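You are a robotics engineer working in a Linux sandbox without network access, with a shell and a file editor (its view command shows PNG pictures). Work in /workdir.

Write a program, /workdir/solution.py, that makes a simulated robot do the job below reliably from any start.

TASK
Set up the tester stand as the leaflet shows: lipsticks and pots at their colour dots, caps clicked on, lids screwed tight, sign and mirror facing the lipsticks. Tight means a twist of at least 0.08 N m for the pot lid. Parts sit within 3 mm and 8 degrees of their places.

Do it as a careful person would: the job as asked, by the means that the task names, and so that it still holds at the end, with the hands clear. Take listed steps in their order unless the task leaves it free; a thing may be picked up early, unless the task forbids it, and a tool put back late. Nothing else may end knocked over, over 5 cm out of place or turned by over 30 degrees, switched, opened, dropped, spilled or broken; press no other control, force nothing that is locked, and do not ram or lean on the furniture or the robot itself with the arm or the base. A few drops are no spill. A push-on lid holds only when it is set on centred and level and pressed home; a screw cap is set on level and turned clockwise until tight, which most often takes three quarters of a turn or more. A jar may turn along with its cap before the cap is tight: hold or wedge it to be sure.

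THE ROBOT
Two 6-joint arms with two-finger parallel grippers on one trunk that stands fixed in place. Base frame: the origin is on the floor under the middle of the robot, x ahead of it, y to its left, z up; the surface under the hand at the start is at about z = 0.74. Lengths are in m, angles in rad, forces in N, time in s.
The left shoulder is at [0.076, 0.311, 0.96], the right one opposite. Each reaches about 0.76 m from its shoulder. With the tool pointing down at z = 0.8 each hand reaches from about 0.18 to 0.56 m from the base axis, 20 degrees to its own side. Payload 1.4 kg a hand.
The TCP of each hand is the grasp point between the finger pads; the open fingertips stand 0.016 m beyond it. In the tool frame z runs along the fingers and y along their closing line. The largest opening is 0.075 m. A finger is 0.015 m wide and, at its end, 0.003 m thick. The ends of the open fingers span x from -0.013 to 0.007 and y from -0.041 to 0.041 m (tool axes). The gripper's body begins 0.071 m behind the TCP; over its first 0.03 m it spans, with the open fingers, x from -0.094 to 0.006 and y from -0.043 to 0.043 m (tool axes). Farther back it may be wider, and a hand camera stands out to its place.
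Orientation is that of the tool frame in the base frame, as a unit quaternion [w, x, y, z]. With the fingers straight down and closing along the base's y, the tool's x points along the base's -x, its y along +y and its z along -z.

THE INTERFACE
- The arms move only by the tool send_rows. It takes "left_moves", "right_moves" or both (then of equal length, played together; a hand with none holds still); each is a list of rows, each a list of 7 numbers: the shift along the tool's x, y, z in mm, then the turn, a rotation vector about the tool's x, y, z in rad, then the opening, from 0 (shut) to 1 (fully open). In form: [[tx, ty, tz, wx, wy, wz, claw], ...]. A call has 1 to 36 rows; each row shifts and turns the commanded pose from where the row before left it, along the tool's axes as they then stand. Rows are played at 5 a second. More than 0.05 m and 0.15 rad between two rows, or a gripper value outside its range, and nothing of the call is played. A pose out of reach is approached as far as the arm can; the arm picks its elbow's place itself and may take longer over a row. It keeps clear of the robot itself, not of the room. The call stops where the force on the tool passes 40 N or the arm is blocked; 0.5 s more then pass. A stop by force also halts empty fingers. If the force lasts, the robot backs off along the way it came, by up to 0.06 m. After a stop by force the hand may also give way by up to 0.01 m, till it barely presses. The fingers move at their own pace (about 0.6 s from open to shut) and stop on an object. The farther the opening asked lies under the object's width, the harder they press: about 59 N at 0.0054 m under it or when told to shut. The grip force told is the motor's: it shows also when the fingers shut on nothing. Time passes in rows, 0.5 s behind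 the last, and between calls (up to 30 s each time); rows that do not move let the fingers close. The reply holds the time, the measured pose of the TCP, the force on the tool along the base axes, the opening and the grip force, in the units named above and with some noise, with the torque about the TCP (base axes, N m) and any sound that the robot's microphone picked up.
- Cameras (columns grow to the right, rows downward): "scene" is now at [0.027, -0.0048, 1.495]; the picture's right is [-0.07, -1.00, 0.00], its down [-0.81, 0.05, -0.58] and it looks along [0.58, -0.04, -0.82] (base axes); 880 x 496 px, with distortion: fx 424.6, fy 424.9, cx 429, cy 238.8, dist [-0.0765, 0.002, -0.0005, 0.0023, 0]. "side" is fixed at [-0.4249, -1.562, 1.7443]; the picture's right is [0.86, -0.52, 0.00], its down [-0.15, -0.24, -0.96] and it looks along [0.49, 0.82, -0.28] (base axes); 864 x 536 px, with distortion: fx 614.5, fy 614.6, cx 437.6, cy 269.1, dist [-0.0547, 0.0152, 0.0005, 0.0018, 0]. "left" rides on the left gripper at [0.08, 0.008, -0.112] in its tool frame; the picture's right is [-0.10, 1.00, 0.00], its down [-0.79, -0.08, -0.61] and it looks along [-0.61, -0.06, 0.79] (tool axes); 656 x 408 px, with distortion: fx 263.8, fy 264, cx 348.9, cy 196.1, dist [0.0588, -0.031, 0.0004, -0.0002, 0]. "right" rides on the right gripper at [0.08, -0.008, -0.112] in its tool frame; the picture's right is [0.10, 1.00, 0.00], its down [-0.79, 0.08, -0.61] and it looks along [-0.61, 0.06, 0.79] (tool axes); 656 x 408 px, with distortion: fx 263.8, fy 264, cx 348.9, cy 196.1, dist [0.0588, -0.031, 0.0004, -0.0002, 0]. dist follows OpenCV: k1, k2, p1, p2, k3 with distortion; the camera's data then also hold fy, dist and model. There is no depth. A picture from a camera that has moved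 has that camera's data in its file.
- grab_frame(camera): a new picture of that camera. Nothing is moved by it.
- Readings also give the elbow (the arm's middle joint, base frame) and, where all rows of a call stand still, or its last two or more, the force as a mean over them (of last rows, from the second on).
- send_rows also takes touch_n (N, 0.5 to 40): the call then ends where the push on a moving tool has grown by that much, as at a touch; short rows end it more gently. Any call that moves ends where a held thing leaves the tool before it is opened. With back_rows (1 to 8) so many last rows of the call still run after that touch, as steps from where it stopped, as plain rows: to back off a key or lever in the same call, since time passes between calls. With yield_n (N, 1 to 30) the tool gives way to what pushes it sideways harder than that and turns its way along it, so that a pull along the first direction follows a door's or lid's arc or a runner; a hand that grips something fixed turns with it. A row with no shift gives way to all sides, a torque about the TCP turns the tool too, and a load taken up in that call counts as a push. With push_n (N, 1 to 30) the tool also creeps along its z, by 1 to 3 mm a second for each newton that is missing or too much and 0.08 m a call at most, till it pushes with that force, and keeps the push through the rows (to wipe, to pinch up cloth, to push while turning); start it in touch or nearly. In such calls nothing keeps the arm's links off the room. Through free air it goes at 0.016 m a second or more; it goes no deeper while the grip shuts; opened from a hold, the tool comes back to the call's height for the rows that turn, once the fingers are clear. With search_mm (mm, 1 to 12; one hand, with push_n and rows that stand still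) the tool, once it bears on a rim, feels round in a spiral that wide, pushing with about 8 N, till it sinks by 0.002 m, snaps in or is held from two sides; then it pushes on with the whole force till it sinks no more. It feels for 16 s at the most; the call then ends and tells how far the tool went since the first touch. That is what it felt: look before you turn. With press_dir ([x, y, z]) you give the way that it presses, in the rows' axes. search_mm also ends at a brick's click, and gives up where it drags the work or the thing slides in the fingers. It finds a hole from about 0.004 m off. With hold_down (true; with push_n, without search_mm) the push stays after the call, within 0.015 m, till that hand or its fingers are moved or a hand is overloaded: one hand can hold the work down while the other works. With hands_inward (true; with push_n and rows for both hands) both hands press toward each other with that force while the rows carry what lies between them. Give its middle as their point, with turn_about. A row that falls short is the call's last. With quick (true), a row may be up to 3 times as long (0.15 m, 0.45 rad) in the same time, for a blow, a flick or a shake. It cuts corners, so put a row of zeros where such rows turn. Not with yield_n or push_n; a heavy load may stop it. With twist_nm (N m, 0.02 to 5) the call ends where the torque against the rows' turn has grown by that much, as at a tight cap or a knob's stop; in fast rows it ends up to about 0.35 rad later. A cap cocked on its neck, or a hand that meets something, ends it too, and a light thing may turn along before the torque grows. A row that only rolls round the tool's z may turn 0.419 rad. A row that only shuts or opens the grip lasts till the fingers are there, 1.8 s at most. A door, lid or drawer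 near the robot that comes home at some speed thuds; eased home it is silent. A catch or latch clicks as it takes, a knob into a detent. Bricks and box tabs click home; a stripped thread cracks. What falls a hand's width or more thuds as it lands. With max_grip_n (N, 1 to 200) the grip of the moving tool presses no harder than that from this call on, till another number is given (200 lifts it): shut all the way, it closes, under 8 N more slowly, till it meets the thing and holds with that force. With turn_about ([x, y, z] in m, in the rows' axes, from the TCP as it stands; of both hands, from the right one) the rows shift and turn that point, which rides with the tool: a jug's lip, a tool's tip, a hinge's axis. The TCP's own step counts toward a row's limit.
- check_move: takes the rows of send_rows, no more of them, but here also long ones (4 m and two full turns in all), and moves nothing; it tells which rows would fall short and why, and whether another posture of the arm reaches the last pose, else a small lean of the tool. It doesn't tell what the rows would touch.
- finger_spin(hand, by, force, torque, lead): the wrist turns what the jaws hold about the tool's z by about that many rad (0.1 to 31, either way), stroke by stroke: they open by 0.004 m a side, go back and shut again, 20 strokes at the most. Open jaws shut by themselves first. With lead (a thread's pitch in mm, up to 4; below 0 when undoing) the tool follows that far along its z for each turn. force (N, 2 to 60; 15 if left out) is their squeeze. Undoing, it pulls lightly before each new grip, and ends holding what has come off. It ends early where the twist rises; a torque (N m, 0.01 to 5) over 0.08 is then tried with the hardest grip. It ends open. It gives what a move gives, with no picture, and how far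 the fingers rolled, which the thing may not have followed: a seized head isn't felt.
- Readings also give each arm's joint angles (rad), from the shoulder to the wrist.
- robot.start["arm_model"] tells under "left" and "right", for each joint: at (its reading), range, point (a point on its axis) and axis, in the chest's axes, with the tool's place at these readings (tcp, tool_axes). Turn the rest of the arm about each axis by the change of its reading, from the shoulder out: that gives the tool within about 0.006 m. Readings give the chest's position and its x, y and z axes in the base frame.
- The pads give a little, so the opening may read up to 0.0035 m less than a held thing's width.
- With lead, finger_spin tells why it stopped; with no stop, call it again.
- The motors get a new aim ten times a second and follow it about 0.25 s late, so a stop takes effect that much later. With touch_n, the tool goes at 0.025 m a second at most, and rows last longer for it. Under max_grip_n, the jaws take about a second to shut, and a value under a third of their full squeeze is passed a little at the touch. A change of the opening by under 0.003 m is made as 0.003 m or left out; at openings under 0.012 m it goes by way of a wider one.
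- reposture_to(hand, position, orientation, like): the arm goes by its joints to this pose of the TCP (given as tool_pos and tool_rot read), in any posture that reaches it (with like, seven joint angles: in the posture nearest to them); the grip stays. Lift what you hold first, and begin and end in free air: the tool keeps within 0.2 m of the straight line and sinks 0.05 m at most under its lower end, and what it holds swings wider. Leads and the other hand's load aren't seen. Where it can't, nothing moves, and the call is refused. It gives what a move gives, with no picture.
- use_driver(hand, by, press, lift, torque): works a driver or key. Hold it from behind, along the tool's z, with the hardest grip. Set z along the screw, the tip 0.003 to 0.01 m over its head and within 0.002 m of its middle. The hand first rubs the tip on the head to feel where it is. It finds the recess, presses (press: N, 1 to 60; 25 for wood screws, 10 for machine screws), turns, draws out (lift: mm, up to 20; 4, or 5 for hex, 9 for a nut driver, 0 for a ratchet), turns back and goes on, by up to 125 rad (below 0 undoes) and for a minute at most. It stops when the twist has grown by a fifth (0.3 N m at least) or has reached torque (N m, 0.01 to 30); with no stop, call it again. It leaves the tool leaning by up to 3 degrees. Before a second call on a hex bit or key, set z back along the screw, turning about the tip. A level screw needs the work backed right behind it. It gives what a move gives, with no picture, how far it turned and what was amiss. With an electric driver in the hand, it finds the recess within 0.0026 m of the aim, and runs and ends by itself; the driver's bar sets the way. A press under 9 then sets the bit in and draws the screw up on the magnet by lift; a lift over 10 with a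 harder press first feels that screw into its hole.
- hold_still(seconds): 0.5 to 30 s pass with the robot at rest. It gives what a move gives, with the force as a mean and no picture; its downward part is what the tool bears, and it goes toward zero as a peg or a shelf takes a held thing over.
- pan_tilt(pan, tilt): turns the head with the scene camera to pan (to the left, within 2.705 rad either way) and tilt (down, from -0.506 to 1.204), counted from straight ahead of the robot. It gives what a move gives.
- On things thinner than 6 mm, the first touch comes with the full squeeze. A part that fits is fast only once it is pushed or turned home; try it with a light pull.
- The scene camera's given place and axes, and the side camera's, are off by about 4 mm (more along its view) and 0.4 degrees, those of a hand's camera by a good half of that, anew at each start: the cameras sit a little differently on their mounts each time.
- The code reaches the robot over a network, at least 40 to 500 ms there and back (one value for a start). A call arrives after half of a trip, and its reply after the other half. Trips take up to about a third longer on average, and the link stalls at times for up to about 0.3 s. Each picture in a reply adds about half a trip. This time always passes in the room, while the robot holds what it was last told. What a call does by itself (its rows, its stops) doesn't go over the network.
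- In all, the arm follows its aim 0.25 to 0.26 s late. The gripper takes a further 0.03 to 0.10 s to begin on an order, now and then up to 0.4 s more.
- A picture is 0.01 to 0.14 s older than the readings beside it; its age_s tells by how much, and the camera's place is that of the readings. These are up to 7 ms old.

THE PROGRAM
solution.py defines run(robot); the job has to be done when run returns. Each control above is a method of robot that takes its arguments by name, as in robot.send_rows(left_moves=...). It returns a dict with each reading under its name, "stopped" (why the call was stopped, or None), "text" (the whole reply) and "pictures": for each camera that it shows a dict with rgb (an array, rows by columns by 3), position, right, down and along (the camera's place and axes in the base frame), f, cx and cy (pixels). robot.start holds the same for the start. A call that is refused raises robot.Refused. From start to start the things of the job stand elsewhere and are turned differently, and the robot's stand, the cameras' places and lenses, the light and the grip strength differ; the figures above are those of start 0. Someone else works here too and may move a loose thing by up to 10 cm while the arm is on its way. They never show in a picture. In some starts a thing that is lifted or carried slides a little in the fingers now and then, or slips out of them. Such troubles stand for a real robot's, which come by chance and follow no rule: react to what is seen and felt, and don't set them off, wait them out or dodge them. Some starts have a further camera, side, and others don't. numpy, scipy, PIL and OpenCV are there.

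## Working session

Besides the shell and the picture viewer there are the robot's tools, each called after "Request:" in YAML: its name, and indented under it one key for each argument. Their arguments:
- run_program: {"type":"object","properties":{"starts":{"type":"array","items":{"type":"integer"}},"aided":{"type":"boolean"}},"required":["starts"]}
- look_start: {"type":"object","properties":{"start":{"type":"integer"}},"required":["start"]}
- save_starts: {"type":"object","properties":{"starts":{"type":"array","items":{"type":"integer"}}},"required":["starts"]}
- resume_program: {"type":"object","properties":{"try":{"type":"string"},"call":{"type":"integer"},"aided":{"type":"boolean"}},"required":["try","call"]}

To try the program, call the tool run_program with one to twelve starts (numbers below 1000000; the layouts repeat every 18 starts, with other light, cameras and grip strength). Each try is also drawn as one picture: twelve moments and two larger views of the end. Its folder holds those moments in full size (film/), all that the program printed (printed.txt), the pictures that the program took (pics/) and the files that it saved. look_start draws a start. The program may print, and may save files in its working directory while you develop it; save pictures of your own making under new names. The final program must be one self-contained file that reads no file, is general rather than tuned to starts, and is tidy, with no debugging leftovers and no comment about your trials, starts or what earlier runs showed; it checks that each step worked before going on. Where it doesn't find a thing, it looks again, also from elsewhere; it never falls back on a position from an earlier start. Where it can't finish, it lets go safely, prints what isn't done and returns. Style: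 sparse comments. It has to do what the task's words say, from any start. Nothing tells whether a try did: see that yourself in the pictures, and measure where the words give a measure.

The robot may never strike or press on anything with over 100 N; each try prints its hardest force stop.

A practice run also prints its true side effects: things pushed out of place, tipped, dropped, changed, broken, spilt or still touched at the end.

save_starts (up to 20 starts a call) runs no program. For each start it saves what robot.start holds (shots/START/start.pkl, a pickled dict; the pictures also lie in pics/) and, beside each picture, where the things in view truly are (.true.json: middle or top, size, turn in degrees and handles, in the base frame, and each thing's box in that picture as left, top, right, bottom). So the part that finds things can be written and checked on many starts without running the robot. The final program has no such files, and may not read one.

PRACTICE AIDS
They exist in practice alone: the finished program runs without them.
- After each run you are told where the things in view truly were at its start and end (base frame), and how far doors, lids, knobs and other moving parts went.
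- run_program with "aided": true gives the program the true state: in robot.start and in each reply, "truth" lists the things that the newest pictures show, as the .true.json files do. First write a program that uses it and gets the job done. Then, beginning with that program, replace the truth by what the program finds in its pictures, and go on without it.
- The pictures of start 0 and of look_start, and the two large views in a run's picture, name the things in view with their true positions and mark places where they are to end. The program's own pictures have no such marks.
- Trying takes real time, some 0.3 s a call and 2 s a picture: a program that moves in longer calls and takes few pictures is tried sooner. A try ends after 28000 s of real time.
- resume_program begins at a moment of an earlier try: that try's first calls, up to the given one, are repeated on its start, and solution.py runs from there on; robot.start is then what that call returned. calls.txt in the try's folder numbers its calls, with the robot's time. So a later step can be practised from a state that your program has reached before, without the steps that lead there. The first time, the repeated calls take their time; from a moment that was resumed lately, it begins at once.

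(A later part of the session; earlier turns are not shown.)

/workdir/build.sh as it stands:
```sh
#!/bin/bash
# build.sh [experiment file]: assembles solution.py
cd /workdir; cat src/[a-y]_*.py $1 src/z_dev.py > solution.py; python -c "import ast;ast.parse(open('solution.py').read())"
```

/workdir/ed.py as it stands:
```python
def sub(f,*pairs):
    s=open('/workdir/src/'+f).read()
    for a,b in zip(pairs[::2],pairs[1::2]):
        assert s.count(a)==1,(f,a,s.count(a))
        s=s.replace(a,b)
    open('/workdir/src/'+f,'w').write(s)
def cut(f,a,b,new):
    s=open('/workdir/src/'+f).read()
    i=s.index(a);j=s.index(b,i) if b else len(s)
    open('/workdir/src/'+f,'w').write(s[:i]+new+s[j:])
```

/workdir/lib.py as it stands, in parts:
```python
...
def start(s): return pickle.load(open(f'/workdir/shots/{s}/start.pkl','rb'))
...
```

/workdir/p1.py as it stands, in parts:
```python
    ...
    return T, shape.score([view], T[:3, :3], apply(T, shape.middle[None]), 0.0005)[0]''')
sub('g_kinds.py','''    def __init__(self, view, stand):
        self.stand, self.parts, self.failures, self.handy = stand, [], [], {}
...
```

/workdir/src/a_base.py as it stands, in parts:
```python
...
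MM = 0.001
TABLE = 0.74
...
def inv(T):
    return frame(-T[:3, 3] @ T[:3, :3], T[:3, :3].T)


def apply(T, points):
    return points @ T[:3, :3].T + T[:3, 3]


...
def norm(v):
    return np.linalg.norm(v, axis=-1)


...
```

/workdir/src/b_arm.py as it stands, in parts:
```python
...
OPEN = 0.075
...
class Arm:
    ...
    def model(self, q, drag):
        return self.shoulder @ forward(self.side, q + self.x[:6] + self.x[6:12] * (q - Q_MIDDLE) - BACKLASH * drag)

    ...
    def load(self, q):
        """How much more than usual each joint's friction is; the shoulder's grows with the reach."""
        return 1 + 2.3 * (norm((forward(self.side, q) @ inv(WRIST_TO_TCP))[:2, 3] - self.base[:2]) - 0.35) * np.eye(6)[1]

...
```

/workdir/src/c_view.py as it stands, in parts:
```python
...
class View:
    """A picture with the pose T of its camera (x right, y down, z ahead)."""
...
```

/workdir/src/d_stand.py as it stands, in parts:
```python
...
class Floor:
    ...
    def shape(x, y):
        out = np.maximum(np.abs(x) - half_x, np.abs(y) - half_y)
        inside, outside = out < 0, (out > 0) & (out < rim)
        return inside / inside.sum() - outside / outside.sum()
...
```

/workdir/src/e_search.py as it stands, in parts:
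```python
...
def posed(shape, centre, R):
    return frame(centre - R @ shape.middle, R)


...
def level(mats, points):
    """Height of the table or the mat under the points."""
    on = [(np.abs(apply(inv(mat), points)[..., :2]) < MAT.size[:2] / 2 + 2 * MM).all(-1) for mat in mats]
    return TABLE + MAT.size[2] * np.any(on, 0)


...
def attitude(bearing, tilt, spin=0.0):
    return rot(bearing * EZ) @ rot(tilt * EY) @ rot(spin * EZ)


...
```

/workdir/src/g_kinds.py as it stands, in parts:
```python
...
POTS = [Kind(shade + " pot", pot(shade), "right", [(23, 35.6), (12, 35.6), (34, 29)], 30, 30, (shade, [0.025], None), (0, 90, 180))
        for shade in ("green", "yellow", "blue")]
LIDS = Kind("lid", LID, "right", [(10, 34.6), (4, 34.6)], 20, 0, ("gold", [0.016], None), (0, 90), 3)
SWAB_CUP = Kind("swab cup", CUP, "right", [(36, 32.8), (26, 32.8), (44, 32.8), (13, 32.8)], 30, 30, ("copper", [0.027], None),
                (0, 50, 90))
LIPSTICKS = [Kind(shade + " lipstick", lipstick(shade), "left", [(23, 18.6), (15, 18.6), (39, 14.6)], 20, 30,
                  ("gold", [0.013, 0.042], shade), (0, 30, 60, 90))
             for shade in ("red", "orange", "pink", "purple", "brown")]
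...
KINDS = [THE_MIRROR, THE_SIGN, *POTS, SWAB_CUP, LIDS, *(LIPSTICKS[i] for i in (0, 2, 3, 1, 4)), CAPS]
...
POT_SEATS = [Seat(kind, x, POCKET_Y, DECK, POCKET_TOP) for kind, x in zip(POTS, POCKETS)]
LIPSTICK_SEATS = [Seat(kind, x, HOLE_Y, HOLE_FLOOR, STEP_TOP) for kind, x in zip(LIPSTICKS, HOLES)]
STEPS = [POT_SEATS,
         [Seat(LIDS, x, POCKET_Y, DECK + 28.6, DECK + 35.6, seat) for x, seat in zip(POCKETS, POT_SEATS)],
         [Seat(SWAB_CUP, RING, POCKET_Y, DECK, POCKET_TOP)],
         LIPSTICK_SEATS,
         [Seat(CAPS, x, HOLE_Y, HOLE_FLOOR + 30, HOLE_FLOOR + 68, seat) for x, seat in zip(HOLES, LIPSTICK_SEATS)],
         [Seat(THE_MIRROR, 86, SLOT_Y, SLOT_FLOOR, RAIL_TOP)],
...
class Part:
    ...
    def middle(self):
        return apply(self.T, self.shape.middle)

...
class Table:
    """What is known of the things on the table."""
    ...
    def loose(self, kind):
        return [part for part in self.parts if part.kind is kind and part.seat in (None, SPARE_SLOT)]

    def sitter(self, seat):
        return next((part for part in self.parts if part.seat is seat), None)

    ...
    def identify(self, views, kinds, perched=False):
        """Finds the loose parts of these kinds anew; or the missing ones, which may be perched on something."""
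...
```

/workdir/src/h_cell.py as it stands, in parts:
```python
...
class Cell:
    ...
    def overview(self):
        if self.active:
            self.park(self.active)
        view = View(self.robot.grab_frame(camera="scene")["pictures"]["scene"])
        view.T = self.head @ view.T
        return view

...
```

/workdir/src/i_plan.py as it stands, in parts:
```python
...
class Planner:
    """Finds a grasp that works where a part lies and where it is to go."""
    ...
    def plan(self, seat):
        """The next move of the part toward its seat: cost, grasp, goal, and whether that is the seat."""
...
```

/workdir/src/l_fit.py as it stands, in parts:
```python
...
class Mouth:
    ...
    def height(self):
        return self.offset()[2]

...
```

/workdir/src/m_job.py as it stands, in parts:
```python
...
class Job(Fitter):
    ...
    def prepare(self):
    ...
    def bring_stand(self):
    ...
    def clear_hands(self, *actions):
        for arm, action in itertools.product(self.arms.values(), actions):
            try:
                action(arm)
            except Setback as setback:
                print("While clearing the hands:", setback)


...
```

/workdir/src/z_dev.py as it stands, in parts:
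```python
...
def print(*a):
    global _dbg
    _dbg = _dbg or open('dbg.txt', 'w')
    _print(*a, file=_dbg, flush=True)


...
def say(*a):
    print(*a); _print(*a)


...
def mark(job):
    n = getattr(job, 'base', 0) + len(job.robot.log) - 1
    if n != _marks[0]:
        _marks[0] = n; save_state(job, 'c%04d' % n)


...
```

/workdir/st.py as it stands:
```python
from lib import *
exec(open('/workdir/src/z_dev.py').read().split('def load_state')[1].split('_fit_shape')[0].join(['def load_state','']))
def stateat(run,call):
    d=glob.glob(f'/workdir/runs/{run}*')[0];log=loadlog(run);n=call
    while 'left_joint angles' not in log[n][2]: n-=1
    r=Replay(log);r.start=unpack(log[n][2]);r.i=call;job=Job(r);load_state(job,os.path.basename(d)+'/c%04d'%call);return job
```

```bash
cd /workdir && cat > t32.py <<'EOF'
from st import *
import builtins
def surveys(run):
    f=open(glob.glob(f'/workdir/runs/{run}*/views.pkl')[0],'rb')
    while 1:
        try: n,vs=pickle.load(f)
        except EOFError: return
        out=[]
        for x in vs:
            w=View.__new__(View);w.__dict__.update(x);w.rgb=cv2.imdecode(x['png'],-1);w.free=cv2.imdecode(x['free'],-1);del w.png;out.append(w)
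        yield n,out
if __name__=='__main__':
  for s in sys.argv[1:]:
    run='041_start'+s;d=glob.glob(f'runs/{run}')[0]
    st=pickle.load(open(sorted(glob.glob(d+'/*.state'))[0],'rb'))
    t=Table(st['stands'][0]);t.__dict__.update({k:v for k,v in st['table'].items() if k!='stand'});t.parts=[]
    it=surveys(run);a=next(it)[1];b=next(it)[1];t0=time.time()
    import io,contextlib
    o=io.StringIO()
    with contextlib.redirect_stdout(o): t.identify(b,[k for k in KINDS if k.hand=='right'])
    new=[l for l in o.getvalue().split('\n') if l]
    old=[l.strip() for l in open(d+'/dbg.txt') if l.startswith('found')]
    old=[l for l in old[:19] if any(k in l for k in ('pot','lid','cup','mirror'))][:8]
    print(s,round(time.time()-t0,1),'s')
    f=lambda l:(l.split('[')[0][6:].strip(),np.array(l.split('[')[1].split(']')[0].split(),float))
    for l in new:
        n,p=f(l);m=min((f(x) for x in old),key=lambda x:norm(x[1]-p))
        print('  ',n,'|',m[0].split()[-1],(norm(m[1]-p)*1e3).round(1),end=';')
    print(len(new))
EOF
python3 t32.py 18 19 20 30 31 32 33 34 35
cat > t33.py <<'EOF'
from st import *
job=stateat('041_start32',682);t=job.table;arm=job.arms['left'];t.failures=[]
p=t.loose(LIPSTICKS[1])[0]
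for m in (2,-2,-5):
    t.margin=m*MM;t0=time.time();r=Planner(t,arm,p).plan(LIPSTICK_SEATS[1]);print(m,r and (r[0],r[1].height,r[1].pad,r[3],np.degrees(np.arctan2(-r[1].square[2,0],-r[1].square[2,2]))),time.time()-t0)
job=stateat('041_start30',113);t=job.table;arm=job.arms['right']
for kind,seat in ((POTS[0],POT_SEATS[0]),(LIDS,STEPS[1][0]),(SWAB_CUP,STEPS[2][0])):
  for tilt in (90,180):
    for xy in ((.36,-.28),(.42,-.17),(.47,-.03)):
      for b in (0,1.0,2.2,4):
        p=t.loose(kind)[0];keep=p.T;R=attitude(b,np.radians(tilt));p.T=posed(p.shape,np.r_[xy,level(t.mats,np.r_[xy,TABLE])+p.shape.height(R)],R);out=[];t0=time.time()
        others=t.parts;t.parts=[q for q in others if q is p or norm((q.middle()-p.middle())[:2])>.07]
        for k in range(5):
            r=Planner(t,arm,p).plan(seat)
            if not r: out.append('STUCK');break
            out.append('%.1f/%.0f'%(r[0],np.degrees(np.arccos(np.clip(r[2][2,2],-1,1)))));p.T=r[2]
            if r[3]: break
        print(kind.name,tilt,xy,b,out,round(time.time()-t0,1));p.T=keep;t.parts=others
EOF
python3 t33.py
```

```text
18 5.1 s
   mirror 0.44 | 0.44 0.0;   green pot 0.59 | 0.61 0.0;   yellow pot 0.56 | 0.56 0.0;   blue pot 0.6 | 0.6 0.0;   swab cup 0.49 | 0.49 0.0;   lid 0.54 | 0.54 0.0;   lid 0.52 | 0.52 0.0;   lid 0.47 | 0.48 0.0;8
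19 4.6 s
   mirror 0.48 | 0.49 1.8;   green pot 0.65 | 0.65 0.0;   yellow pot 0.56 | 0.56 0.0;   blue pot 0.63 | 0.63 0.0;   swab cup 0.46 | 0.46 0.0;   lid 0.66 | 0.66 0.0;   lid 0.63 | 0.63 0.0;   lid 0.61 | 0.61 0.0;8
20 4.4 s
   mirror 0.53 | 0.5 0.4;   green pot 0.64 | 0.64 0.0;   yellow pot 0.51 | 0.51 0.0;   blue pot 0.62 | 0.62 0.0;   swab cup 0.48 | 0.47 0.0;   lid 0.6 | 0.61 2.2;   lid 0.59 | 0.59 0.0;   lid 0.57 | 0.57 0.0;8
30 5.3 s
   mirror 0.48 | 0.47 1.5;   green pot 0.65 | 0.65 0.0;   yellow pot 0.56 | 0.58 0.0;   blue pot 0.62 | 0.62 0.0;   swab cup 0.52 | 0.52 0.0;   lid 0.64 | 0.64 0.0;   lid 0.59 | 0.6 0.0;   lid 0.54 | 0.55 0.0;8
31 5.0 s
   mirror 0.46 | 0.47 0.5;   green pot 0.67 | 0.66 0.0;   yellow pot 0.49 | 0.49 0.0;   blue pot 0.6 | 0.6 0.0;   swab cup 0.47 | 0.46 0.0;   lid 0.63 | 0.63 0.0;   lid 0.61 | 0.61 0.0;   lid 0.6 | 0.61 0.0;8
32 5.1 s
   mirror 0.49 | 0.49 2.6;   green pot 0.65 | 0.65 0.0;   yellow pot 0.55 | 0.55 0.0;   blue pot 0.64 | 0.64 0.0;   swab cup 0.58 | 0.58 0.0;   lid 0.64 | 0.65 0.0;   lid 0.61 | 0.62 0.0;   lid 0.59 | 0.59 0.0;8
33 4.8 s
   mirror 0.46 | 0.48 1.0;   green pot 0.65 | 0.64 0.0;   yellow pot 0.55 | 0.56 1.0;   blue pot 0.6 | 0.6 0.0;   swab cup 0.45 | 0.45 0.0;   lid 0.63 | 0.64 0.0;   lid 0.6 | 0.61 0.0;   lid 0.59 | 0.59 0.0;8
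34 4.9 s
   mirror 0.48 | 0.48 0.0;   green pot 0.63 | 0.62 0.0;   yellow pot 0.59 | 0.59 0.0;   blue pot 0.63 | 0.63 0.0;   swab cup 0.47 | 0.46 0.0;   lid 0.57 | 0.58 1.4;   lid 0.57 | 0.57 0.0;   lid 0.55 | 0.56 0.0;8
35 4.7 s
   mirror 0.52 | 0.51 1.4;   green pot 0.65 | 0.64 0.0;   yellow pot 0.55 | 0.55 0.0;   blue pot 0.61 | 0.61 0.0;   swab cup 0.53 | 0.52 0.0;   lid 0.58 | 0.58 0.0;   lid 0.58 | 0.58 0.0;   lid 0.56 | 0.56 0.0;8
LOADED /workdir/runs/041_start32/c0682.state 0.02809232230137059
2 None 3.1007373332977295
-2 (np.float64(3.366266336321884), 0.023, array([-0.    , -0.0035,  0.023 ]), False, np.float64(7.016709298534876e-15)) 5.487355709075928
-5 (np.float64(3.8273366801413884), 0.023, array([0.   , 0.   , 0.023]), True, np.float64(7.016709298534876e-15)) 1.0490667819976807
LOADED /workdir/runs/041_start30/c0113.state 0.007518464536473562
green pot 90 (0.36, -0.28) 0 ['1.2/90', '3.3/0', '0.6/0'] 4.8
green pot 90 (0.36, -0.28) 1.0 ['1.4/90', '3.3/0', '0.6/0'] 0.5
green pot 90 (0.36, -0.28) 2.2 ['3.2/0', '0.6/0'] 0.2
green pot 90 (0.36, -0.28) 4 ['3.2/0', '0.6/0'] 0.3
green pot 90 (0.42, -0.17) 0 ['1.5/90', '3.3/0', '0.6/0'] 0.5
green pot 90 (0.42, -0.17) 1.0 ['STUCK'] 2.8
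green pot 90 (0.42, -0.17) 2.2 ['1.8/90', '3.6/0', '0.6/0'] 0.9
green pot 90 (0.42, -0.17) 4 ['STUCK'] 2.7
green pot 90 (0.47, -0.03) 0 ['1.7/90', '3.4/0', '0.6/0'] 0.4
green pot 90 (0.47, -0.03) 1.0 ['1.7/90', '3.4/0', '0.6/0'] 0.4
green pot 90 (0.47, -0.03) 2.2 ['1.3/90', '3.6/0', '0.6/0'] 0.9
green pot 90 (0.47, -0.03) 4 ['1.5/90', '3.6/0', '0.6/0'] 0.9
green pot 180 (0.36, -0.28) 0 ['4.7/90', '1.4/90', '3.3/0', '0.6/0'] 1.4
green pot 180 (0.36, -0.28) 1.0 ['4.6/90', '1.4/90', '3.3/0', '0.6/0'] 1.4
green pot 180 (0.36, -0.28) 2.2 ['5.0/90', '1.4/90', '3.3/0', '0.6/0'] 1.7
green pot 180 (0.36, -0.28) 4 ['4.6/90', '1.4/90', '3.3/0', '0.6/0'] 1.4
green pot 180 (0.42, -0.17) 0 ['STUCK'] 1.6
green pot 180 (0.42, -0.17) 1.0 ['STUCK'] 1.7
green pot 180 (0.42, -0.17) 2.2 ['STUCK'] 1.7
green pot 180 (0.42, -0.17) 4 ['STUCK'] 1.6
green pot 180 (0.47, -0.03) 0 ['4.6/90', '1.4/90', '3.3/0', '0.6/0'] 1.2
green pot 180 (0.47, -0.03) 1.0 ['5.3/90', '1.4/90', '3.3/0', '0.6/0'] 1.7
green pot 180 (0.47, -0.03) 2.2 ['5.6/90', '1.4/90', '3.3/0', '0.6/0'] 1.2
green pot 180 (0.47, -0.03) 4 ['5.4/90', '1.4/90', '3.3/0', '0.6/0'] 1.7
lid 90 (0.36, -0.28) 0 ['1.3/90', '3.0/0', '0.1/0'] 4.9
lid 90 (0.36, -0.28) 1.0 ['1.4/90', '3.0/0', '0.1/0'] 0.6
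lid 90 (0.36, -0.28) 2.2 ['1.3/90', '3.1/0', '0.1/0'] 0.7
lid 90 (0.36, -0.28) 4 ['3.3/0', '0.1/0'] 0.3
lid 90 (0.42, -0.17) 0 ['1.9/90', '3.0/0', '0.1/0'] 1.1
lid 90 (0.42, -0.17) 1.0 ['STUCK'] 3.5
lid 90 (0.42, -0.17) 2.2 ['2.0/90', '3.1/0', '0.1/0'] 1.0
lid 90 (0.42, -0.17) 4 ['STUCK'] 3.6
lid 90 (0.47, -0.03) 0 ['1.7/90', '3.0/0', '0.1/0'] 0.6
lid 90 (0.47, -0.03) 1.0 ['1.7/90', '3.0/0', '0.1/0'] 0.8
lid 90 (0.47, -0.03) 2.2 ['1.4/90', '3.1/0', '0.1/0'] 0.7
lid 90 (0.47, -0.03) 4 ['1.6/90', '3.1/0', '0.1/0'] 0.7
lid 180 (0.36, -0.28) 0 ['STUCK'] 2.2
lid 180 (0.36, -0.28) 1.0 ['STUCK'] 2.3
lid 180 (0.36, -0.28) 2.2 ['STUCK'] 2.1
lid 180 (0.36, -0.28) 4 ['STUCK'] 1.9
lid 180 (0.42, -0.17) 0 ['STUCK'] 2.1
lid 180 (0.42, -0.17) 1.0 ['STUCK'] 2.2
lid 180 (0.42, -0.17) 2.2 ['STUCK'] 2.2
lid 180 (0.42, -0.17) 4 ['STUCK'] 2.2
lid 180 (0.47, -0.03) 0 ['STUCK'] 1.8
lid 180 (0.47, -0.03) 1.0 ['STUCK'] 1.7
lid 180 (0.47, -0.03) 2.2 ['STUCK'] 1.8
lid 180 (0.47, -0.03) 4 ['STUCK'] 1.6
swab cup 90 (0.36, -0.28) 0 ['1.2/90', '3.1/0', '0.0/0'] 9.9
swab cup 90 (0.36, -0.28) 1.0 ['1.4/90', '3.1/0', '0.0/0'] 1.6
swab cup 90 (0.36, -0.28) 2.2 ['3.0/0', '0.0/0'] 0.5
swab cup 90 (0.36, -0.28) 4 ['3.0/0', '0.0/0'] 0.5
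swab cup 90 (0.42, -0.17) 0 ['1.7/90', '3.1/0', '0.0/0'] 1.2
swab cup 90 (0.42, -0.17) 1.0 ['2.8/90', '3.1/0', '0.0/0'] 4.5
swab cup 90 (0.42, -0.17) 2.2 ['1.8/90', '3.1/0', '0.0/0'] 2.1
swab cup 90 (0.42, -0.17) 4 ['STUCK'] 7.0
swab cup 90 (0.47, -0.03) 0 ['1.7/90', '3.2/0', '0.0/0'] 1.1
swab cup 90 (0.47, -0.03) 1.0 ['1.7/90', '3.2/0', '0.0/0'] 1.1
swab cup 90 (0.47, -0.03) 2.2 ['1.3/90', '3.1/0', '0.0/0'] 1.8
swab cup 90 (0.47, -0.03) 4 ['1.5/90', '3.1/0', '0.0/0'] 1.6
swab cup 180 (0.36, -0.28) 0 ['4.5/90', '1.4/90', '3.1/0', '0.0/0'] 4.1
swab cup 180 (0.36, -0.28) 1.0 ['4.6/90', '1.4/90', '3.1/0', '0.0/0'] 4.0
swab cup 180 (0.36, -0.28) 2.2 ['4.5/90', '1.4/90', '3.1/0', '0.0/0'] 4.2
swab cup 180 (0.36, -0.28) 4 ['4.6/90', '1.4/90', '3.1/0', '0.0/0'] 4.0
swab cup 180 (0.42, -0.17) 0 ['4.8/90', '3.1/0', '0.0/0'] 3.9
swab cup 180 (0.42, -0.17) 1.0 ['4.9/90', '3.1/0', '0.0/0'] 4.2
swab cup 180 (0.42, -0.17) 2.2 ['4.9/90', '1.4/90', '3.1/0', '0.0/0'] 5.0
swab cup 180 (0.42, -0.17) 4 ['4.9/90', '3.1/0', '0.0/0'] 4.2
swab cup 180 (0.47, -0.03) 0 ['4.6/90', '1.4/90', '3.1/0', '0.0/0'] 3.4
swab cup 180 (0.47, -0.03) 1.0 ['4.6/90', '3.1/0', '0.0/0'] 2.8
swab cup 180 (0.47, -0.03) 2.2 ['4.6/90', '3.1/0', '0.0/0'] 2.7
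swab cup 180 (0.47, -0.03) 4 ['4.6/90', '3.1/0', '0.0/0'] 2.5
```

```bash
cd /workdir && python3 - <<'EOF'
from ed import *
sub('g_kinds.py','[(10, 34.6), (4, 34.6)]','[(10, 34.6), (4, 34.6), (0.5, 34.6)]')
EOF
ls exp | tail -3; cat > exp/e50.py <<'EOF'


class Saboteur:
    def __init__(s, robot, arm):
        s.robot, s.arm, s.Refused, s.doom = robot, arm, robot.Refused, None
    def __getattr__(s, name):
        return getattr(s.robot, name)
    def send_rows(s, **k):
        key = s.arm.name + '_moves'
        rows = k[key]
        if s.doom is None or not s.arm.held:
            s.doom = None
            return s.robot.send_rows(**k)
        if len(rows) <= s.doom:
            s.doom -= len(rows) + 2
            s.doom = max(s.doom, 0)
            return s.robot.send_rows(**k)
        n, s.doom = s.doom, None
        wide = min((s.arm.width + 0.012) / OPEN, 1)
        rows = rows[:n] + [r[:6] + [wide] for r in rows[n:n + 2]]
        r = s.robot.send_rows(**{key: rows})
        r = s.robot.send_rows(**{key: [[0] * 6 + [wide]]})
        print('NOTE DROP', s.arm.held.kind.name, 'at', (apply(inv(_job[0].table.stand), np.array(r[s.arm.name + '_tool_pos'])) * 1e3).round())
        T = s.arm.model(np.delete(r[s.arm.name + '_joint angles'], 2), 0)
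        if T[2, 3] < 0.86:
            s.robot.send_rows(**{key: [[0, 0, -15, 0, 0, 0, wide]] * 3})
        r = dict(s.robot.send_rows(**{key: [[0] * 7]}))
        r['stopped'] = 'dropped'
        return r


_job = [None]


def run(robot):
    import random
    job = _job[0] = Job(robot)
    seed = int(abs(robot.start['left_tool_pos'][0]) * 1e4 + abs(robot.start['right_tool_pos'][1]) * 1e4)
    rng, doomed, take = random.Random(seed), set(), job.take
    steps, victims = [((0, 2), (0, 2)), ((0, 1), (1,)), ((3,), (3,))][seed % 3]
    print('NOTE steps', steps)
    for arm in job.arms.values():
        arm.robot = Saboteur(robot, arm)
    def take_(arm, part, seat, plan):
        plan = take(arm, part, seat, plan)
        if plan[3] and seat not in doomed and any(seat in STEPS[k] for k in victims):
            doomed.add(seat)
            arm.robot.doom = rng.randint(5, 32)
        return plan
    job.take = take_
    fill = job.choose
    def choose(seats):
        if len(robot.log) > 620: raise EOFError
        return fill(seats)
    job.choose = choose
    job.prepare()
    job.bring_stand()
    job.patience = 12
    try:
        for k in steps:
            mark(job)
            job.fill(STEPS[k])
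    except EOFError:
        print('NOTE budget')
    mark(job)
    job.clear_hands(job.put_aside, job.park)
    job.overview()
    say("Not done: " + "; ".join(s.kind.name for k in steps for s in STEPS[k] if not job.table.sitter(s)))
EOF
./build.sh exp/e50.py; python3 - <<'EOF'
import pickle
for s in range(18):
    try: r=pickle.load(open(f'/workdir/shots/{s}/start.pkl','rb'))
    except OSError: continue
    print(s,int(abs(r['left_tool_pos'][0])*1e4+abs(r['right_tool_pos'][1])*1e4)%3,end='; ')
EOF
```

```text
e7.py
e8.py
e9.py
0 0; 1 0; 2 0; 3 1; 4 2; 5 1; 6 2; 7 2; 8 0; 9 2; 10 2; 11 0; 12 0; 13 0; 14 0; 15 1; 16 1; 17 2; 
```

Request:
run_program:
  starts: [0,1,12,3,5,16,4,7,9]

```text
start 0: the program ran to its end; ended at 913 s after 435 calls; force stops 0; side effects: none; picture: runs/042_start0/film.png
truly, at the start (base frame, m): tester stand middle [0.519, -0.083, 0.76], turned -86.0 degrees; tester lipstick middle [0.53, 0.165, 0.78], turned -90.0 degrees; tester lipstick middle [0.346, 0.301, 0.774], turned 80.0 degrees; tester lipstick middle [0.47, 0.115, 0.78], turned -90.0 degrees; tester lipstick middle [0.53, 0.215, 0.78], turned -90.0 degrees; tester lipstick middle [0.369, 0.204, 0.774], turned 170.0 degrees; cream pot middle [0.491, -0.428, 0.764], turned 50.0 degrees; cream pot middle [0.461, -0.271, 0.764], turned 135.0 degrees; cream pot middle [0.475, -0.37, 0.764], turned -90.0 degrees; swab cup middle [0.65, -0.292, 0.78], turned -179.0 degrees; tester sign middle [0.655, 0.19, 0.796], turned -90.0 degrees; tester mirror middle [0.655, -0.415, 0.796], turned -90.0 degrees; lipstick cap middle [0.602, 0.295, 0.756], turned 79.0 degrees; lipstick cap middle [0.6, 0.223, 0.756], turned 100.0 degrees; lipstick cap middle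 [0.568, 0.17, 0.756], turned -78.0 degrees; lipstick cap middle [0.576, 0.113, 0.756], turned -125.0 degrees
truly, at the end (base frame, m): tester stand middle [0.339, -0.047, 0.76], turned -90.0 degrees; tester lipstick middle [0.53, 0.165, 0.78], turned -90.0 degrees; tester lipstick middle [0.346, 0.301, 0.774], turned 80.0 degrees; tester lipstick middle [0.47, 0.115, 0.78], turned -90.0 degrees; tester lipstick middle [0.53, 0.215, 0.78], turned -90.0 degrees; tester lipstick middle [0.369, 0.204, 0.774], turned 170.0 degrees; cream pot middle [0.348, 0.051, 0.784], turned 0.0 degrees; cream pot middle [0.343, -0.013, 0.784], turned 90.0 degrees; cream pot middle [0.346, -0.076, 0.784], turned 0.0 degrees; swab cup middle [0.347, -0.146, 0.794], turned 61.0 degrees; tester sign middle [0.655, 0.19, 0.796], turned -90.0 degrees; tester mirror middle [0.655, -0.415, 0.796], turned -90.0 degrees; lipstick cap middle [0.602, 0.295, 0.756], turned 79.0 degrees; lipstick cap middle [0.6, 0.223, 0.756], turned 100.0 degrees; lipstick cap middle [0.568, 0.17, 0.756], turned -78.0 degrees; lipstick cap middle [0.576, 0.113, 0.756], turned -125.0 degrees
Not done:

start 1: the program ran to its end; ended at 319 s after 153 calls; force stops 0; side effects: none; picture: runs/042_start1/film.png
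truly, at the start (base frame, m): tester stand middle [0.528, -0.136, 0.76], turned -165.0 degrees; tester lipstick middle [0.53, 0.165, 0.78], turned -90.0 degrees; tester lipstick middle [0.448, 0.29, 0.78], turned 177.0 degrees; tester lipstick middle [0.47, 0.115, 0.78], turned -90.0 degrees; tester lipstick middle [0.53, 0.24, 0.78], turned 38.0 degrees; tester lipstick middle [0.468, 0.159, 0.78], turned -109.0 degrees; cream pot middle [0.475, -0.44, 0.764], turned -90.0 degrees; cream pot middle [0.466, -0.282, 0.764], turned 0.0 degrees; cream pot middle [0.487, -0.373, 0.764], turned 90.0 degrees; swab cup middle [0.602, -0.315, 0.78], turned 125.0 degrees; tester sign middle [0.655, 0.19, 0.796], turned -90.0 degrees; tester mirror middle [0.655, -0.415, 0.796], turned -90.0 degrees; lipstick cap middle [0.607, 0.277, 0.756], turned 96.0 degrees; lipstick cap middle [0.593, 0.185, 0.756], turned -36.0 degrees; lipstick cap middle [0.576, 0.143, 0.756], turned -42.0 degrees; lipstick cap middle [0.632, 0.029, 0.75], turned 101.0 degrees
truly, at the end (base frame, m): tester stand middle [0.346, -0.038, 0.76], turned -91.0 degrees; tester lipstick middle [0.53, 0.165, 0.78], turned -90.0 degrees; tester lipstick middle [0.448, 0.29, 0.78], turned 177.0 degrees; tester lipstick middle [0.47, 0.115, 0.78], turned -90.0 degrees; tester lipstick middle [0.53, 0.24, 0.78], turned 38.0 degrees; tester lipstick middle [0.468, 0.159, 0.78], turned -109.0 degrees; cream pot middle [0.475, -0.44, 0.764], turned -90.0 degrees; cream pot middle [0.466, -0.284, 0.764], turned -1.0 degrees; cream pot middle [0.353, -0.068, 0.778], turned 88.0 degrees; swab cup middle [0.602, -0.315, 0.78], turned 125.0 degrees; tester sign middle [0.655, 0.19, 0.796], turned -90.0 degrees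; tester mirror middle [0.655, -0.415, 0.796], turned -90.0 degrees; lipstick cap middle [0.607, 0.277, 0.756], turned 96.0 degrees; lipstick cap middle [0.593, 0.185, 0.756], turned -36.0 degrees; lipstick cap middle [0.576, 0.143, 0.756], turned -42.0 degrees; lipstick cap middle [0.632, 0.029, 0.75], turned 101.0 degrees
165, in place
    self.fit(arm, seat, spin)
    ~~~~~~~~^^^^^^^^^^^^^^^^^
  File "solution.py", line 2151, in fit
    return way.get(seat.kind, self.insert)(arm, seat, spin)
           ~~~~~~~~~~~~~~~~~~~~~~~~~~~~~~~^^^^^^^^^^^^^^^^^
  File "solution.py", line 1933, in insert
    mouth, side, tip = self.tipping(arm, seat, spin, tried)
                       ~~~~~~~~~~~~^^^^^^^^^^^^^^^^^^^^^^^^
  File "solution.py", line 1919, in tipping
    tip = np.cross(EZ, side) * min(0.2, 0.005 / width) * share
                                        ~~~~~~^~~~~~~
ZeroDivisionError: float division by zero

start 12: the program ran to its end; ended at 1003 s after 419 calls; force stops 0; side effects: none; picture: runs/042_start12/film.png
truly, at the start (base frame, m): tester stand middle [0.505, -0.132, 0.76], turned -169.0 degrees; tester lipstick middle [0.53, 0.165, 0.78], turned -90.0 degrees; tester lipstick middle [0.301, 0.229, 0.774], turned 64.0 degrees; tester lipstick middle [0.471, 0.082, 0.78], turned -121.0 degrees; tester lipstick middle [0.53, 0.215, 0.78], turned -90.0 degrees; tester lipstick middle [0.462, 0.166, 0.78], turned -163.0 degrees; cream pot middle [0.475, -0.44, 0.764], turned -90.0 degrees; cream pot middle [0.48, -0.289, 0.764], turned 144.0 degrees; cream pot middle [0.471, -0.387, 0.764], turned -84.0 degrees; swab cup middle [0.657, -0.306, 0.78], turned -140.0 degrees; tester sign middle [0.655, 0.19, 0.796], turned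 -90.0 degrees; tester mirror middle [0.655, -0.415, 0.796], turned -90.0 degrees; lipstick cap middle [0.577, 0.269, 0.756], turned -163.0 degrees; lipstick cap middle [0.59, 0.22, 0.767], turned 0.0 degrees; lipstick cap middle [0.59, 0.165, 0.767], turned 0.0 degrees; lipstick cap middle [0.612, 0.128, 0.756], turned -78.0 degrees
truly, at the end (base frame, m): tester stand middle [0.339, -0.039, 0.76], turned -92.0 degrees; tester lipstick middle [0.53, 0.169, 0.78], turned -91.0 degrees; tester lipstick middle [0.301, 0.229, 0.774], turned 64.0 degrees; tester lipstick middle [0.469, 0.087, 0.78], turned -122.0 degrees; tester lipstick middle [0.531, 0.219, 0.78], turned -91.0 degrees; tester lipstick middle [0.462, 0.172, 0.78], turned -164.0 degrees; cream pot middle [0.35, 0.059, 0.778], turned -2.0 degrees; cream pot middle [0.349, -0.006, 0.778], turned 89.0 degrees; cream pot middle [0.346, -0.07, 0.778], turned -93.0 degrees; swab cup middle [0.343, -0.137, 0.794], turned -132.0 degrees; tester sign middle [0.655, 0.191, 0.796], turned -91.0 degrees; tester mirror middle [0.655, -0.415, 0.796], turned -90.0 degrees; lipstick cap middle [0.579, 0.268, 0.756], turned -80.0 degrees; lipstick cap middle [0.591, 0.223, 0.767], turned -1.0 degrees; lipstick cap middle [0.59, 0.168, 0.767], turned -1.0 degrees; lipstick cap middle [0.617, 0.131, 0.756], turned 11.0 degrees
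Not done:

start 3: the program ran to its end; ended at 3729 s after 1739 calls; force stops 0; side effects: none; picture: runs/042_start3/film.png
truly, at the start (base frame, m): tester stand middle [0.49, -0.04, 0.76], turned -90.0 degrees; tester lipstick middle [0.48, 0.215, 0.78], turned -90.0 degrees; tester lipstick middle [0.428, 0.341, 0.78], turned 149.0 degrees; tester lipstick middle [0.443, 0.187, 0.78], turned 72.0 degrees; tester lipstick middle [0.48, 0.265, 0.78], turned -90.0 degrees; tester lipstick middle [0.389, 0.211, 0.78], turned 142.0 degrees; cream pot middle [0.425, -0.39, 0.764], turned -90.0 degrees; cream pot middle [0.425, -0.25, 0.764], turned -90.0 degrees; cream pot middle [0.425, -0.32, 0.764], turned -90.0 degrees; swab cup middle [0.671, -0.221, 0.757], turned 101.0 degrees; tester sign middle [0.605, 0.24, 0.796], turned -90.0 degrees; tester mirror middle [0.605, -0.365, 0.796], turned -90.0 degrees; lipstick cap middle [0.57, 0.331, 0.756], turned 59.0 degrees; lipstick cap middle [0.54, 0.27, 0.767], turned 0.0 degrees; lipstick cap middle [0.516, 0.23, 0.756], turned -56.0 degrees; lipstick cap middle [0.573, 0.179, 0.756], turned 151.0 degrees
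truly, at the end (base frame, m): tester stand middle [0.337, -0.042, 0.76], turned -92.0 degrees; tester lipstick middle [0.48, 0.215, 0.78], turned -90.0 degrees; tester lipstick middle [0.428, 0.341, 0.78], turned 149.0 degrees; tester lipstick middle [0.443, 0.187, 0.78], turned 72.0 degrees; tester lipstick middle [0.48, 0.265, 0.78], turned -90.0 degrees; tester lipstick middle [0.389, 0.211, 0.78], turned 142.0 degrees; cream pot middle [0.347, 0.055, 0.778], turned -94.0 degrees; cream pot middle [0.345, -0.008, 0.778], turned -92.0 degrees; cream pot middle [0.343, -0.073, 0.778], turned -92.0 degrees; swab cup middle [0.671, -0.221, 0.757], turned 101.0 degrees; tester sign middle [0.605, 0.24, 0.796], turned -90.0 degrees; tester mirror middle [0.605, -0.365, 0.796], turned -90.0 degrees; lipstick cap middle [0.57, 0.331, 0.756], turned 59.0 degrees; lipstick cap middle [0.54, 0.27, 0.767], turned 0.0 degrees; lipstick cap middle [0.516, 0.23, 0.756], turned -56.0 degrees; lipstick cap middle [0.573, 0.179, 0.756], turned 151.0 degrees
Not done: lid

start 5: the program ran to its end; ended at 1445 s after 661 calls; force stops 0; side effects: none; picture: runs/042_start5/film.png
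truly, at the start (base frame, m): tester stand middle [0.54, -0.09, 0.76], turned -90.0 degrees; tester lipstick middle [0.53, 0.165, 0.78], turned -90.0 degrees; tester lipstick middle [0.339, 0.199, 0.774], turned -159.0 degrees; tester lipstick middle [0.464, 0.081, 0.78], turned 149.0 degrees; tester lipstick middle [0.546, 0.236, 0.78], turned 116.0 degrees; tester lipstick middle [0.283, 0.199, 0.774], turned -158.0 degrees; cream pot middle [0.475, -0.44, 0.764], turned -90.0 degrees; cream pot middle [0.475, -0.271, 0.764], turned 57.0 degrees; cream pot middle [0.465, -0.382, 0.764], turned 86.0 degrees; swab cup middle [0.73, -0.338, 0.757], turned 82.0 degrees; tester sign middle [0.655, 0.19, 0.796], turned -90.0 degrees; tester mirror middle [0.655, -0.415, 0.796], turned -90.0 degrees; lipstick cap middle [0.594, 0.29, 0.756], turned 167.0 degrees; lipstick cap middle [0.59, 0.22, 0.767], turned 0.0 degrees; lipstick cap middle [0.609, 0.17, 0.756], turned -156.0 degrees; lipstick cap middle [0.592, 0.097, 0.756], turned 135.0 degrees
truly, at the end (base frame, m): tester stand middle [0.322, -0.047, 0.76], turned -91.0 degrees; tester lipstick middle [0.53, 0.165, 0.78], turned -90.0 degrees; tester lipstick middle [0.339, 0.199, 0.774], turned -159.0 degrees; tester lipstick middle [0.464, 0.081, 0.78], turned 149.0 degrees; tester lipstick middle [0.546, 0.236, 0.78], turned 116.0 degrees; tester lipstick middle [0.283, 0.199, 0.774], turned -158.0 degrees; cream pot middle [0.331, 0.051, 0.778], turned -3.0 degrees; cream pot middle [0.33, -0.013, 0.778], turned 177.0 degrees; cream pot middle [0.33, -0.076, 0.778], turned 179.0 degrees; swab cup middle [0.73, -0.338, 0.757], turned 82.0 degrees; tester sign middle [0.655, 0.19, 0.796], turned -90.0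 degrees; tester mirror middle [0.655, -0.415, 0.796], turned -90.0 degrees; lipstick cap middle [0.594, 0.29, 0.756], turned 167.0 degrees; lipstick cap middle [0.59, 0.22, 0.767], turned 0.0 degrees; lipstick cap middle [0.609, 0.17, 0.756], turned -156.0 degrees; lipstick cap middle [0.592, 0.097, 0.756], turned 135.0 degrees
Not done:

start 16: the program ran to its end; ended at 1612 s after 633 calls; force stops 0; side effects: none; picture: runs/042_start16/film.png
truly, at the start (base frame, m): tester stand middle [0.471, -0.097, 0.76], turned 154.0 degrees; tester lipstick middle [0.529, 0.156, 0.78], turned -90.0 degrees; tester lipstick middle [0.287, 0.231, 0.774], turned -92.0 degrees; tester lipstick middle [0.463, 0.136, 0.78], turned 124.0 degrees; tester lipstick middle [0.552, 0.193, 0.78], turned -10.0 degrees; tester lipstick middle [0.469, 0.18, 0.78], turned -90.0 degrees; cream pot middle [0.475, -0.44, 0.764], turned -90.0 degrees; cream pot middle [0.475, -0.3, 0.764], turned -90.0 degrees; cream pot middle [0.462, -0.378, 0.764], turned -120.0 degrees; swab cup middle [0.721, -0.268, 0.774], turned -88.0 degrees; tester sign middle [0.654, 0.181, 0.796], turned -90.0 degrees; tester mirror middle [0.655, -0.415, 0.796], turned -90.0 degrees; lipstick cap middle [0.603, 0.279, 0.756], turned 5.0 degrees; lipstick cap middle [0.589, 0.211, 0.767], turned 0.0 degrees; lipstick cap middle [0.589, 0.156, 0.767], turned 0.0 degrees; lipstick cap middle [0.579, 0.109, 0.756], turned -164.0 degrees
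truly, at the end (base frame, m): tester stand middle [0.339, -0.046, 0.76], turned -92.0 degrees; tester lipstick middle [0.526, 0.165, 0.78], turned -93.0 degrees; tester lipstick middle [0.287, 0.231, 0.774], turned -92.0 degrees; tester lipstick middle [0.459, 0.149, 0.78], turned 122.0 degrees; tester lipstick middle [0.551, 0.201, 0.78], turned -12.0 degrees; tester lipstick middle [0.467, 0.192, 0.78], turned -92.0 degrees; cream pot middle [0.35, 0.052, 0.778], turned -91.0 degrees; cream pot middle [0.348, -0.012, 0.778], turned -1.0 degrees; cream pot middle [0.347, -0.077, 0.778], turned -93.0 degrees; swab cup middle [0.721, -0.268, 0.774], turned -88.0 degrees; tester sign middle [0.652, 0.184, 0.796], turned -92.0 degrees; tester mirror middle [0.655, -0.415, 0.796], turned -90.0 degrees; lipstick cap middle [0.606, 0.282, 0.756], turned -85.0 degrees; lipstick cap middle [0.588, 0.217, 0.767], turned -2.0 degrees; lipstick cap middle [0.586, 0.162, 0.767], turned -2.0 degrees; lipstick cap middle [0.575, 0.113, 0.756], turned -76.0 degrees
Not done: lid; lid; lid

start 4: the program ran to its end; ended at 1901 s after 776 calls; force stops 0; side effects: none; picture: runs/042_start4/film.png
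truly, at the start (base frame, m): tester stand middle [0.537, -0.073, 0.76], turned 168.0 degrees; tester lipstick middle [0.53, 0.165, 0.78], turned -90.0 degrees; tester lipstick middle [0.358, 0.303, 0.774], turned -107.0 degrees; tester lipstick middle [0.47, 0.115, 0.78], turned -90.0 degrees; tester lipstick middle [0.53, 0.215, 0.78], turned -90.0 degrees; tester lipstick middle [0.339, 0.194, 0.774], turned -140.0 degrees; cream pot middle [0.475, -0.44, 0.764], turned -90.0 degrees; cream pot middle [0.498, -0.241, 0.762], turned 130.0 degrees; cream pot middle [0.489, -0.37, 0.764], turned -60.0 degrees; swab cup middle [0.629, -0.29, 0.78], turned -130.0 degrees; tester sign middle [0.655, 0.19, 0.796], turned -90.0 degrees; tester mirror middle [0.655, -0.415, 0.796], turned -90.0 degrees; lipstick cap middle [0.619, 0.291, 0.755], turned -45.0 degrees; lipstick cap middle [0.611, 0.229, 0.756], turned -102.0 degrees; lipstick cap middle [0.568, 0.164, 0.756], turned -75.0 degrees; lipstick cap middle [0.564, 0.13, 0.756], turned 123.0 degrees
truly, at the end (base frame, m): tester stand middle [0.341, -0.032, 0.76], turned -93.0 degrees; tester lipstick middle [0.521, 0.181, 0.78], turned -95.0 degrees; tester lipstick middle [0.296, 0.021, 0.784], turned -85.0 degrees; tester lipstick middle [0.35, 0.069, 0.781], turned -96.0 degrees; tester lipstick middle [0.224, -0.029, 0.75], turned 101.0 degrees; tester lipstick middle [0.311, 0.255, 0.75], turned -95.0 degrees; cream pot middle [0.475, -0.44, 0.764], turned -90.0 degrees; cream pot middle [0.498, -0.241, 0.762], turned 130.0 degrees; cream pot middle [0.489, -0.37, 0.764], turned -60.0 degrees; swab cup middle [0.629, -0.29, 0.78], turned -130.0 degrees; tester sign middle [0.647, 0.194, 0.796],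 turned -95.0 degrees; tester mirror middle [0.655, -0.415, 0.796], turned -90.0 degrees; lipstick cap middle [0.62, 0.298, 0.755], turned -50.0 degrees; lipstick cap middle [0.607, 0.237, 0.756], turned -107.0 degrees; lipstick cap middle [0.558, 0.179, 0.756], turned -78.0 degrees; lipstick cap middle [0.552, 0.143, 0.756], turned 118.0 degrees
Not done: red lipstick; pink lipstick; purple lipstick; brown lipstick

start 7: the program ran to its end; ended at 548 s after 249 calls; force stops 0; side effects: none; picture: runs/042_start7/film.png
truly, at the start (base frame, m): tester stand middle [0.54, -0.04, 0.76], turned -90.0 degrees; tester lipstick middle [0.53, 0.215, 0.78], turned -90.0 degrees; tester lipstick middle [0.38, 0.234, 0.774], turned -12.0 degrees; tester lipstick middle [0.459, 0.186, 0.78], turned 45.0 degrees; tester lipstick middle [0.53, 0.265, 0.78], turned -90.0 degrees; tester lipstick middle [0.327, 0.28, 0.774], turned -132.0 degrees; cream pot middle [0.475, -0.39, 0.764], turned -90.0 degrees; cream pot middle [0.475, -0.25, 0.764], turned -90.0 degrees; cream pot middle [0.475, -0.32, 0.764], turned -90.0 degrees; swab cup middle [0.592, -0.233, 0.78], turned -174.0 degrees; tester sign middle [0.655, 0.24, 0.796], turned -90.0 degrees; tester mirror middle [0.655, -0.365, 0.796], turned -90.0 degrees; lipstick cap middle [0.583, 0.313, 0.756], turned 117.0 degrees; lipstick cap middle [0.59, 0.27, 0.767], turned 0.0 degrees; lipstick cap middle [0.566, 0.204, 0.756], turned -69.0 degrees; lipstick cap middle [0.608, 0.13, 0.756], turned -157.0 degrees
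truly, at the end (base frame, m): tester stand middle [0.334, -0.054, 0.76], turned -91.0 degrees; tester lipstick middle [0.53, 0.215, 0.78], turned -90.0 degrees; tester lipstick middle [0.38, 0.234, 0.774], turned -12.0 degrees; tester lipstick middle [0.268, -0.02, 0.776], turned 7.0 degrees; tester lipstick middle [0.136, -0.165, 0.055], turned 42.0 degrees; tester lipstick middle [0.291, -0.185, 0.776], turned 161.0 degrees; cream pot middle [0.475, -0.39, 0.764], turned -90.0 degrees; cream pot middle [0.475, -0.25, 0.764], turned -90.0 degrees; cream pot middle [0.475, -0.32, 0.764], turned -90.0 degrees; swab cup middle [0.592, -0.233, 0.78], turned -174.0 degrees; tester sign middle [0.655, 0.24, 0.796], turned -90.0 degrees; tester mirror middle [0.655, -0.365, 0.796], turned -90.0 degrees; lipstick cap middle [0.585, 0.314, 0.756], turned 35.0 degrees; lipstick cap middle [0.59, 0.27, 0.767], turned 0.0 degrees; lipstick cap middle [0.572, 0.206, 0.756], turned 18.0 degrees; lipstick cap middle [0.606, 0.133, 0.755], turned 124.0 degrees
165, in place
    self.fit(arm, seat, spin)
    ~~~~~~~~^^^^^^^^^^^^^^^^^
  File "solution.py", line 2151, in fit
    return way.get(seat.kind, self.insert)(arm, seat, spin)
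           ~~~~~~~~~~~~~~~~~~~~~~~~~~~~~~~^^^^^^^^^^^^^^^^^
  File "solution.py", line 1933, in insert
    mouth, side, tip = self.tipping(arm, seat, spin, tried)
                       ~~~~~~~~~~~~^^^^^^^^^^^^^^^^^^^^^^^^
  File "solution.py", line 1919, in tipping
    tip = np.cross(EZ, side) * min(0.2, 0.005 / width) * share
                                        ~~~~~~^~~~~~~
ZeroDivisionError: float division by zero

start 9: the program ran to its end; ended at 188 s after 87 calls; force stops 0; side effects: tester stand is still touched; picture: runs/042_start9/film.png
truly, at the start (base frame, m): tester stand middle [0.54, -0.09, 0.76], turned -90.0 degrees; tester lipstick middle [0.537, 0.171, 0.78], turned -91.0 degrees; tester lipstick middle [0.335, 0.211, 0.774], turned 13.0 degrees; tester lipstick middle [0.476, 0.122, 0.78], turned -91.0 degrees; tester lipstick middle [0.538, 0.221, 0.78], turned -91.0 degrees; tester lipstick middle [0.392, 0.192, 0.774], turned -69.0 degrees; cream pot middle [0.475, -0.44, 0.764], turned -90.0 degrees; cream pot middle [0.492, -0.269, 0.764], turned 87.0 degrees; cream pot middle [0.473, -0.36, 0.764], turned -166.0 degrees; swab cup middle [0.702, -0.467, 0.774], turned 42.0 degrees; tester sign middle [0.663, 0.193, 0.796], turned -91.0 degrees; tester mirror middle [0.655, -0.415, 0.796], turned -90.0 degrees; lipstick cap middle [0.624, 0.284, 0.756], turned 94.0 degrees; lipstick cap middle [0.582, 0.219, 0.756], turned 96.0 degrees; lipstick cap middle [0.597, 0.169, 0.767], turned -1.0 degrees; lipstick cap middle [0.596, 0.114, 0.767], turned -1.0 degrees
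truly, at the end (base frame, m): tester stand middle [0.264, -0.529, 0.919], turned 134.0 degrees; tester lipstick middle [0.537, 0.171, 0.78], turned -91.0 degrees; tester lipstick middle [0.335, 0.211, 0.774], turned 13.0 degrees; tester lipstick middle [0.476, 0.122, 0.78], turned -91.0 degrees; tester lipstick middle [0.538, 0.221, 0.78], turned -91.0 degrees; tester lipstick middle [0.392, 0.192, 0.774], turned -69.0 degrees; cream pot middle [0.475, -0.44, 0.764], turned -90.0 degrees; cream pot middle [0.477, -0.336, 0.764], turned 81.0 degrees; cream pot middle [0.469, -0.382, 0.764], turned 171.0 degrees; swab cup middle [0.702, -0.467, 0.774], turned 42.0 degrees; tester sign middle [0.663, 0.193, 0.796], turned -91.0 degrees; tester mirror middle [0.655, -0.415, 0.796], turned -90.0 degrees; lipstick cap middle [0.624, 0.284, 0.756], turned 94.0 degrees; lipstick cap middle [0.582, 0.219, 0.756], turned 96.0 degrees; lipstick cap middle [0.597, 0.169, 0.767], turned -1.0 degrees; lipstick cap middle [0.596, 0.114, 0.767], turned -1.0 degrees
Traceback (most recent call last):
  File "solution.py", line 2403, in run
    _run(rec)
    ~~~~^^^^^
  File "solution.py", line 2347, in run
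    job.bring_stand()
    ~~~~~~~~~~~~~~~^^
  File "solution.py", line 2125, in bring_stand
    self.locate_stand()
    ~~~~~~~~~~~~~~~~~^^
  File "solution.py", line 1421, in locate_stand
    raise Setback("the stand is not to be seen")
<run_path>.Setback: the stand is not to be seen
```

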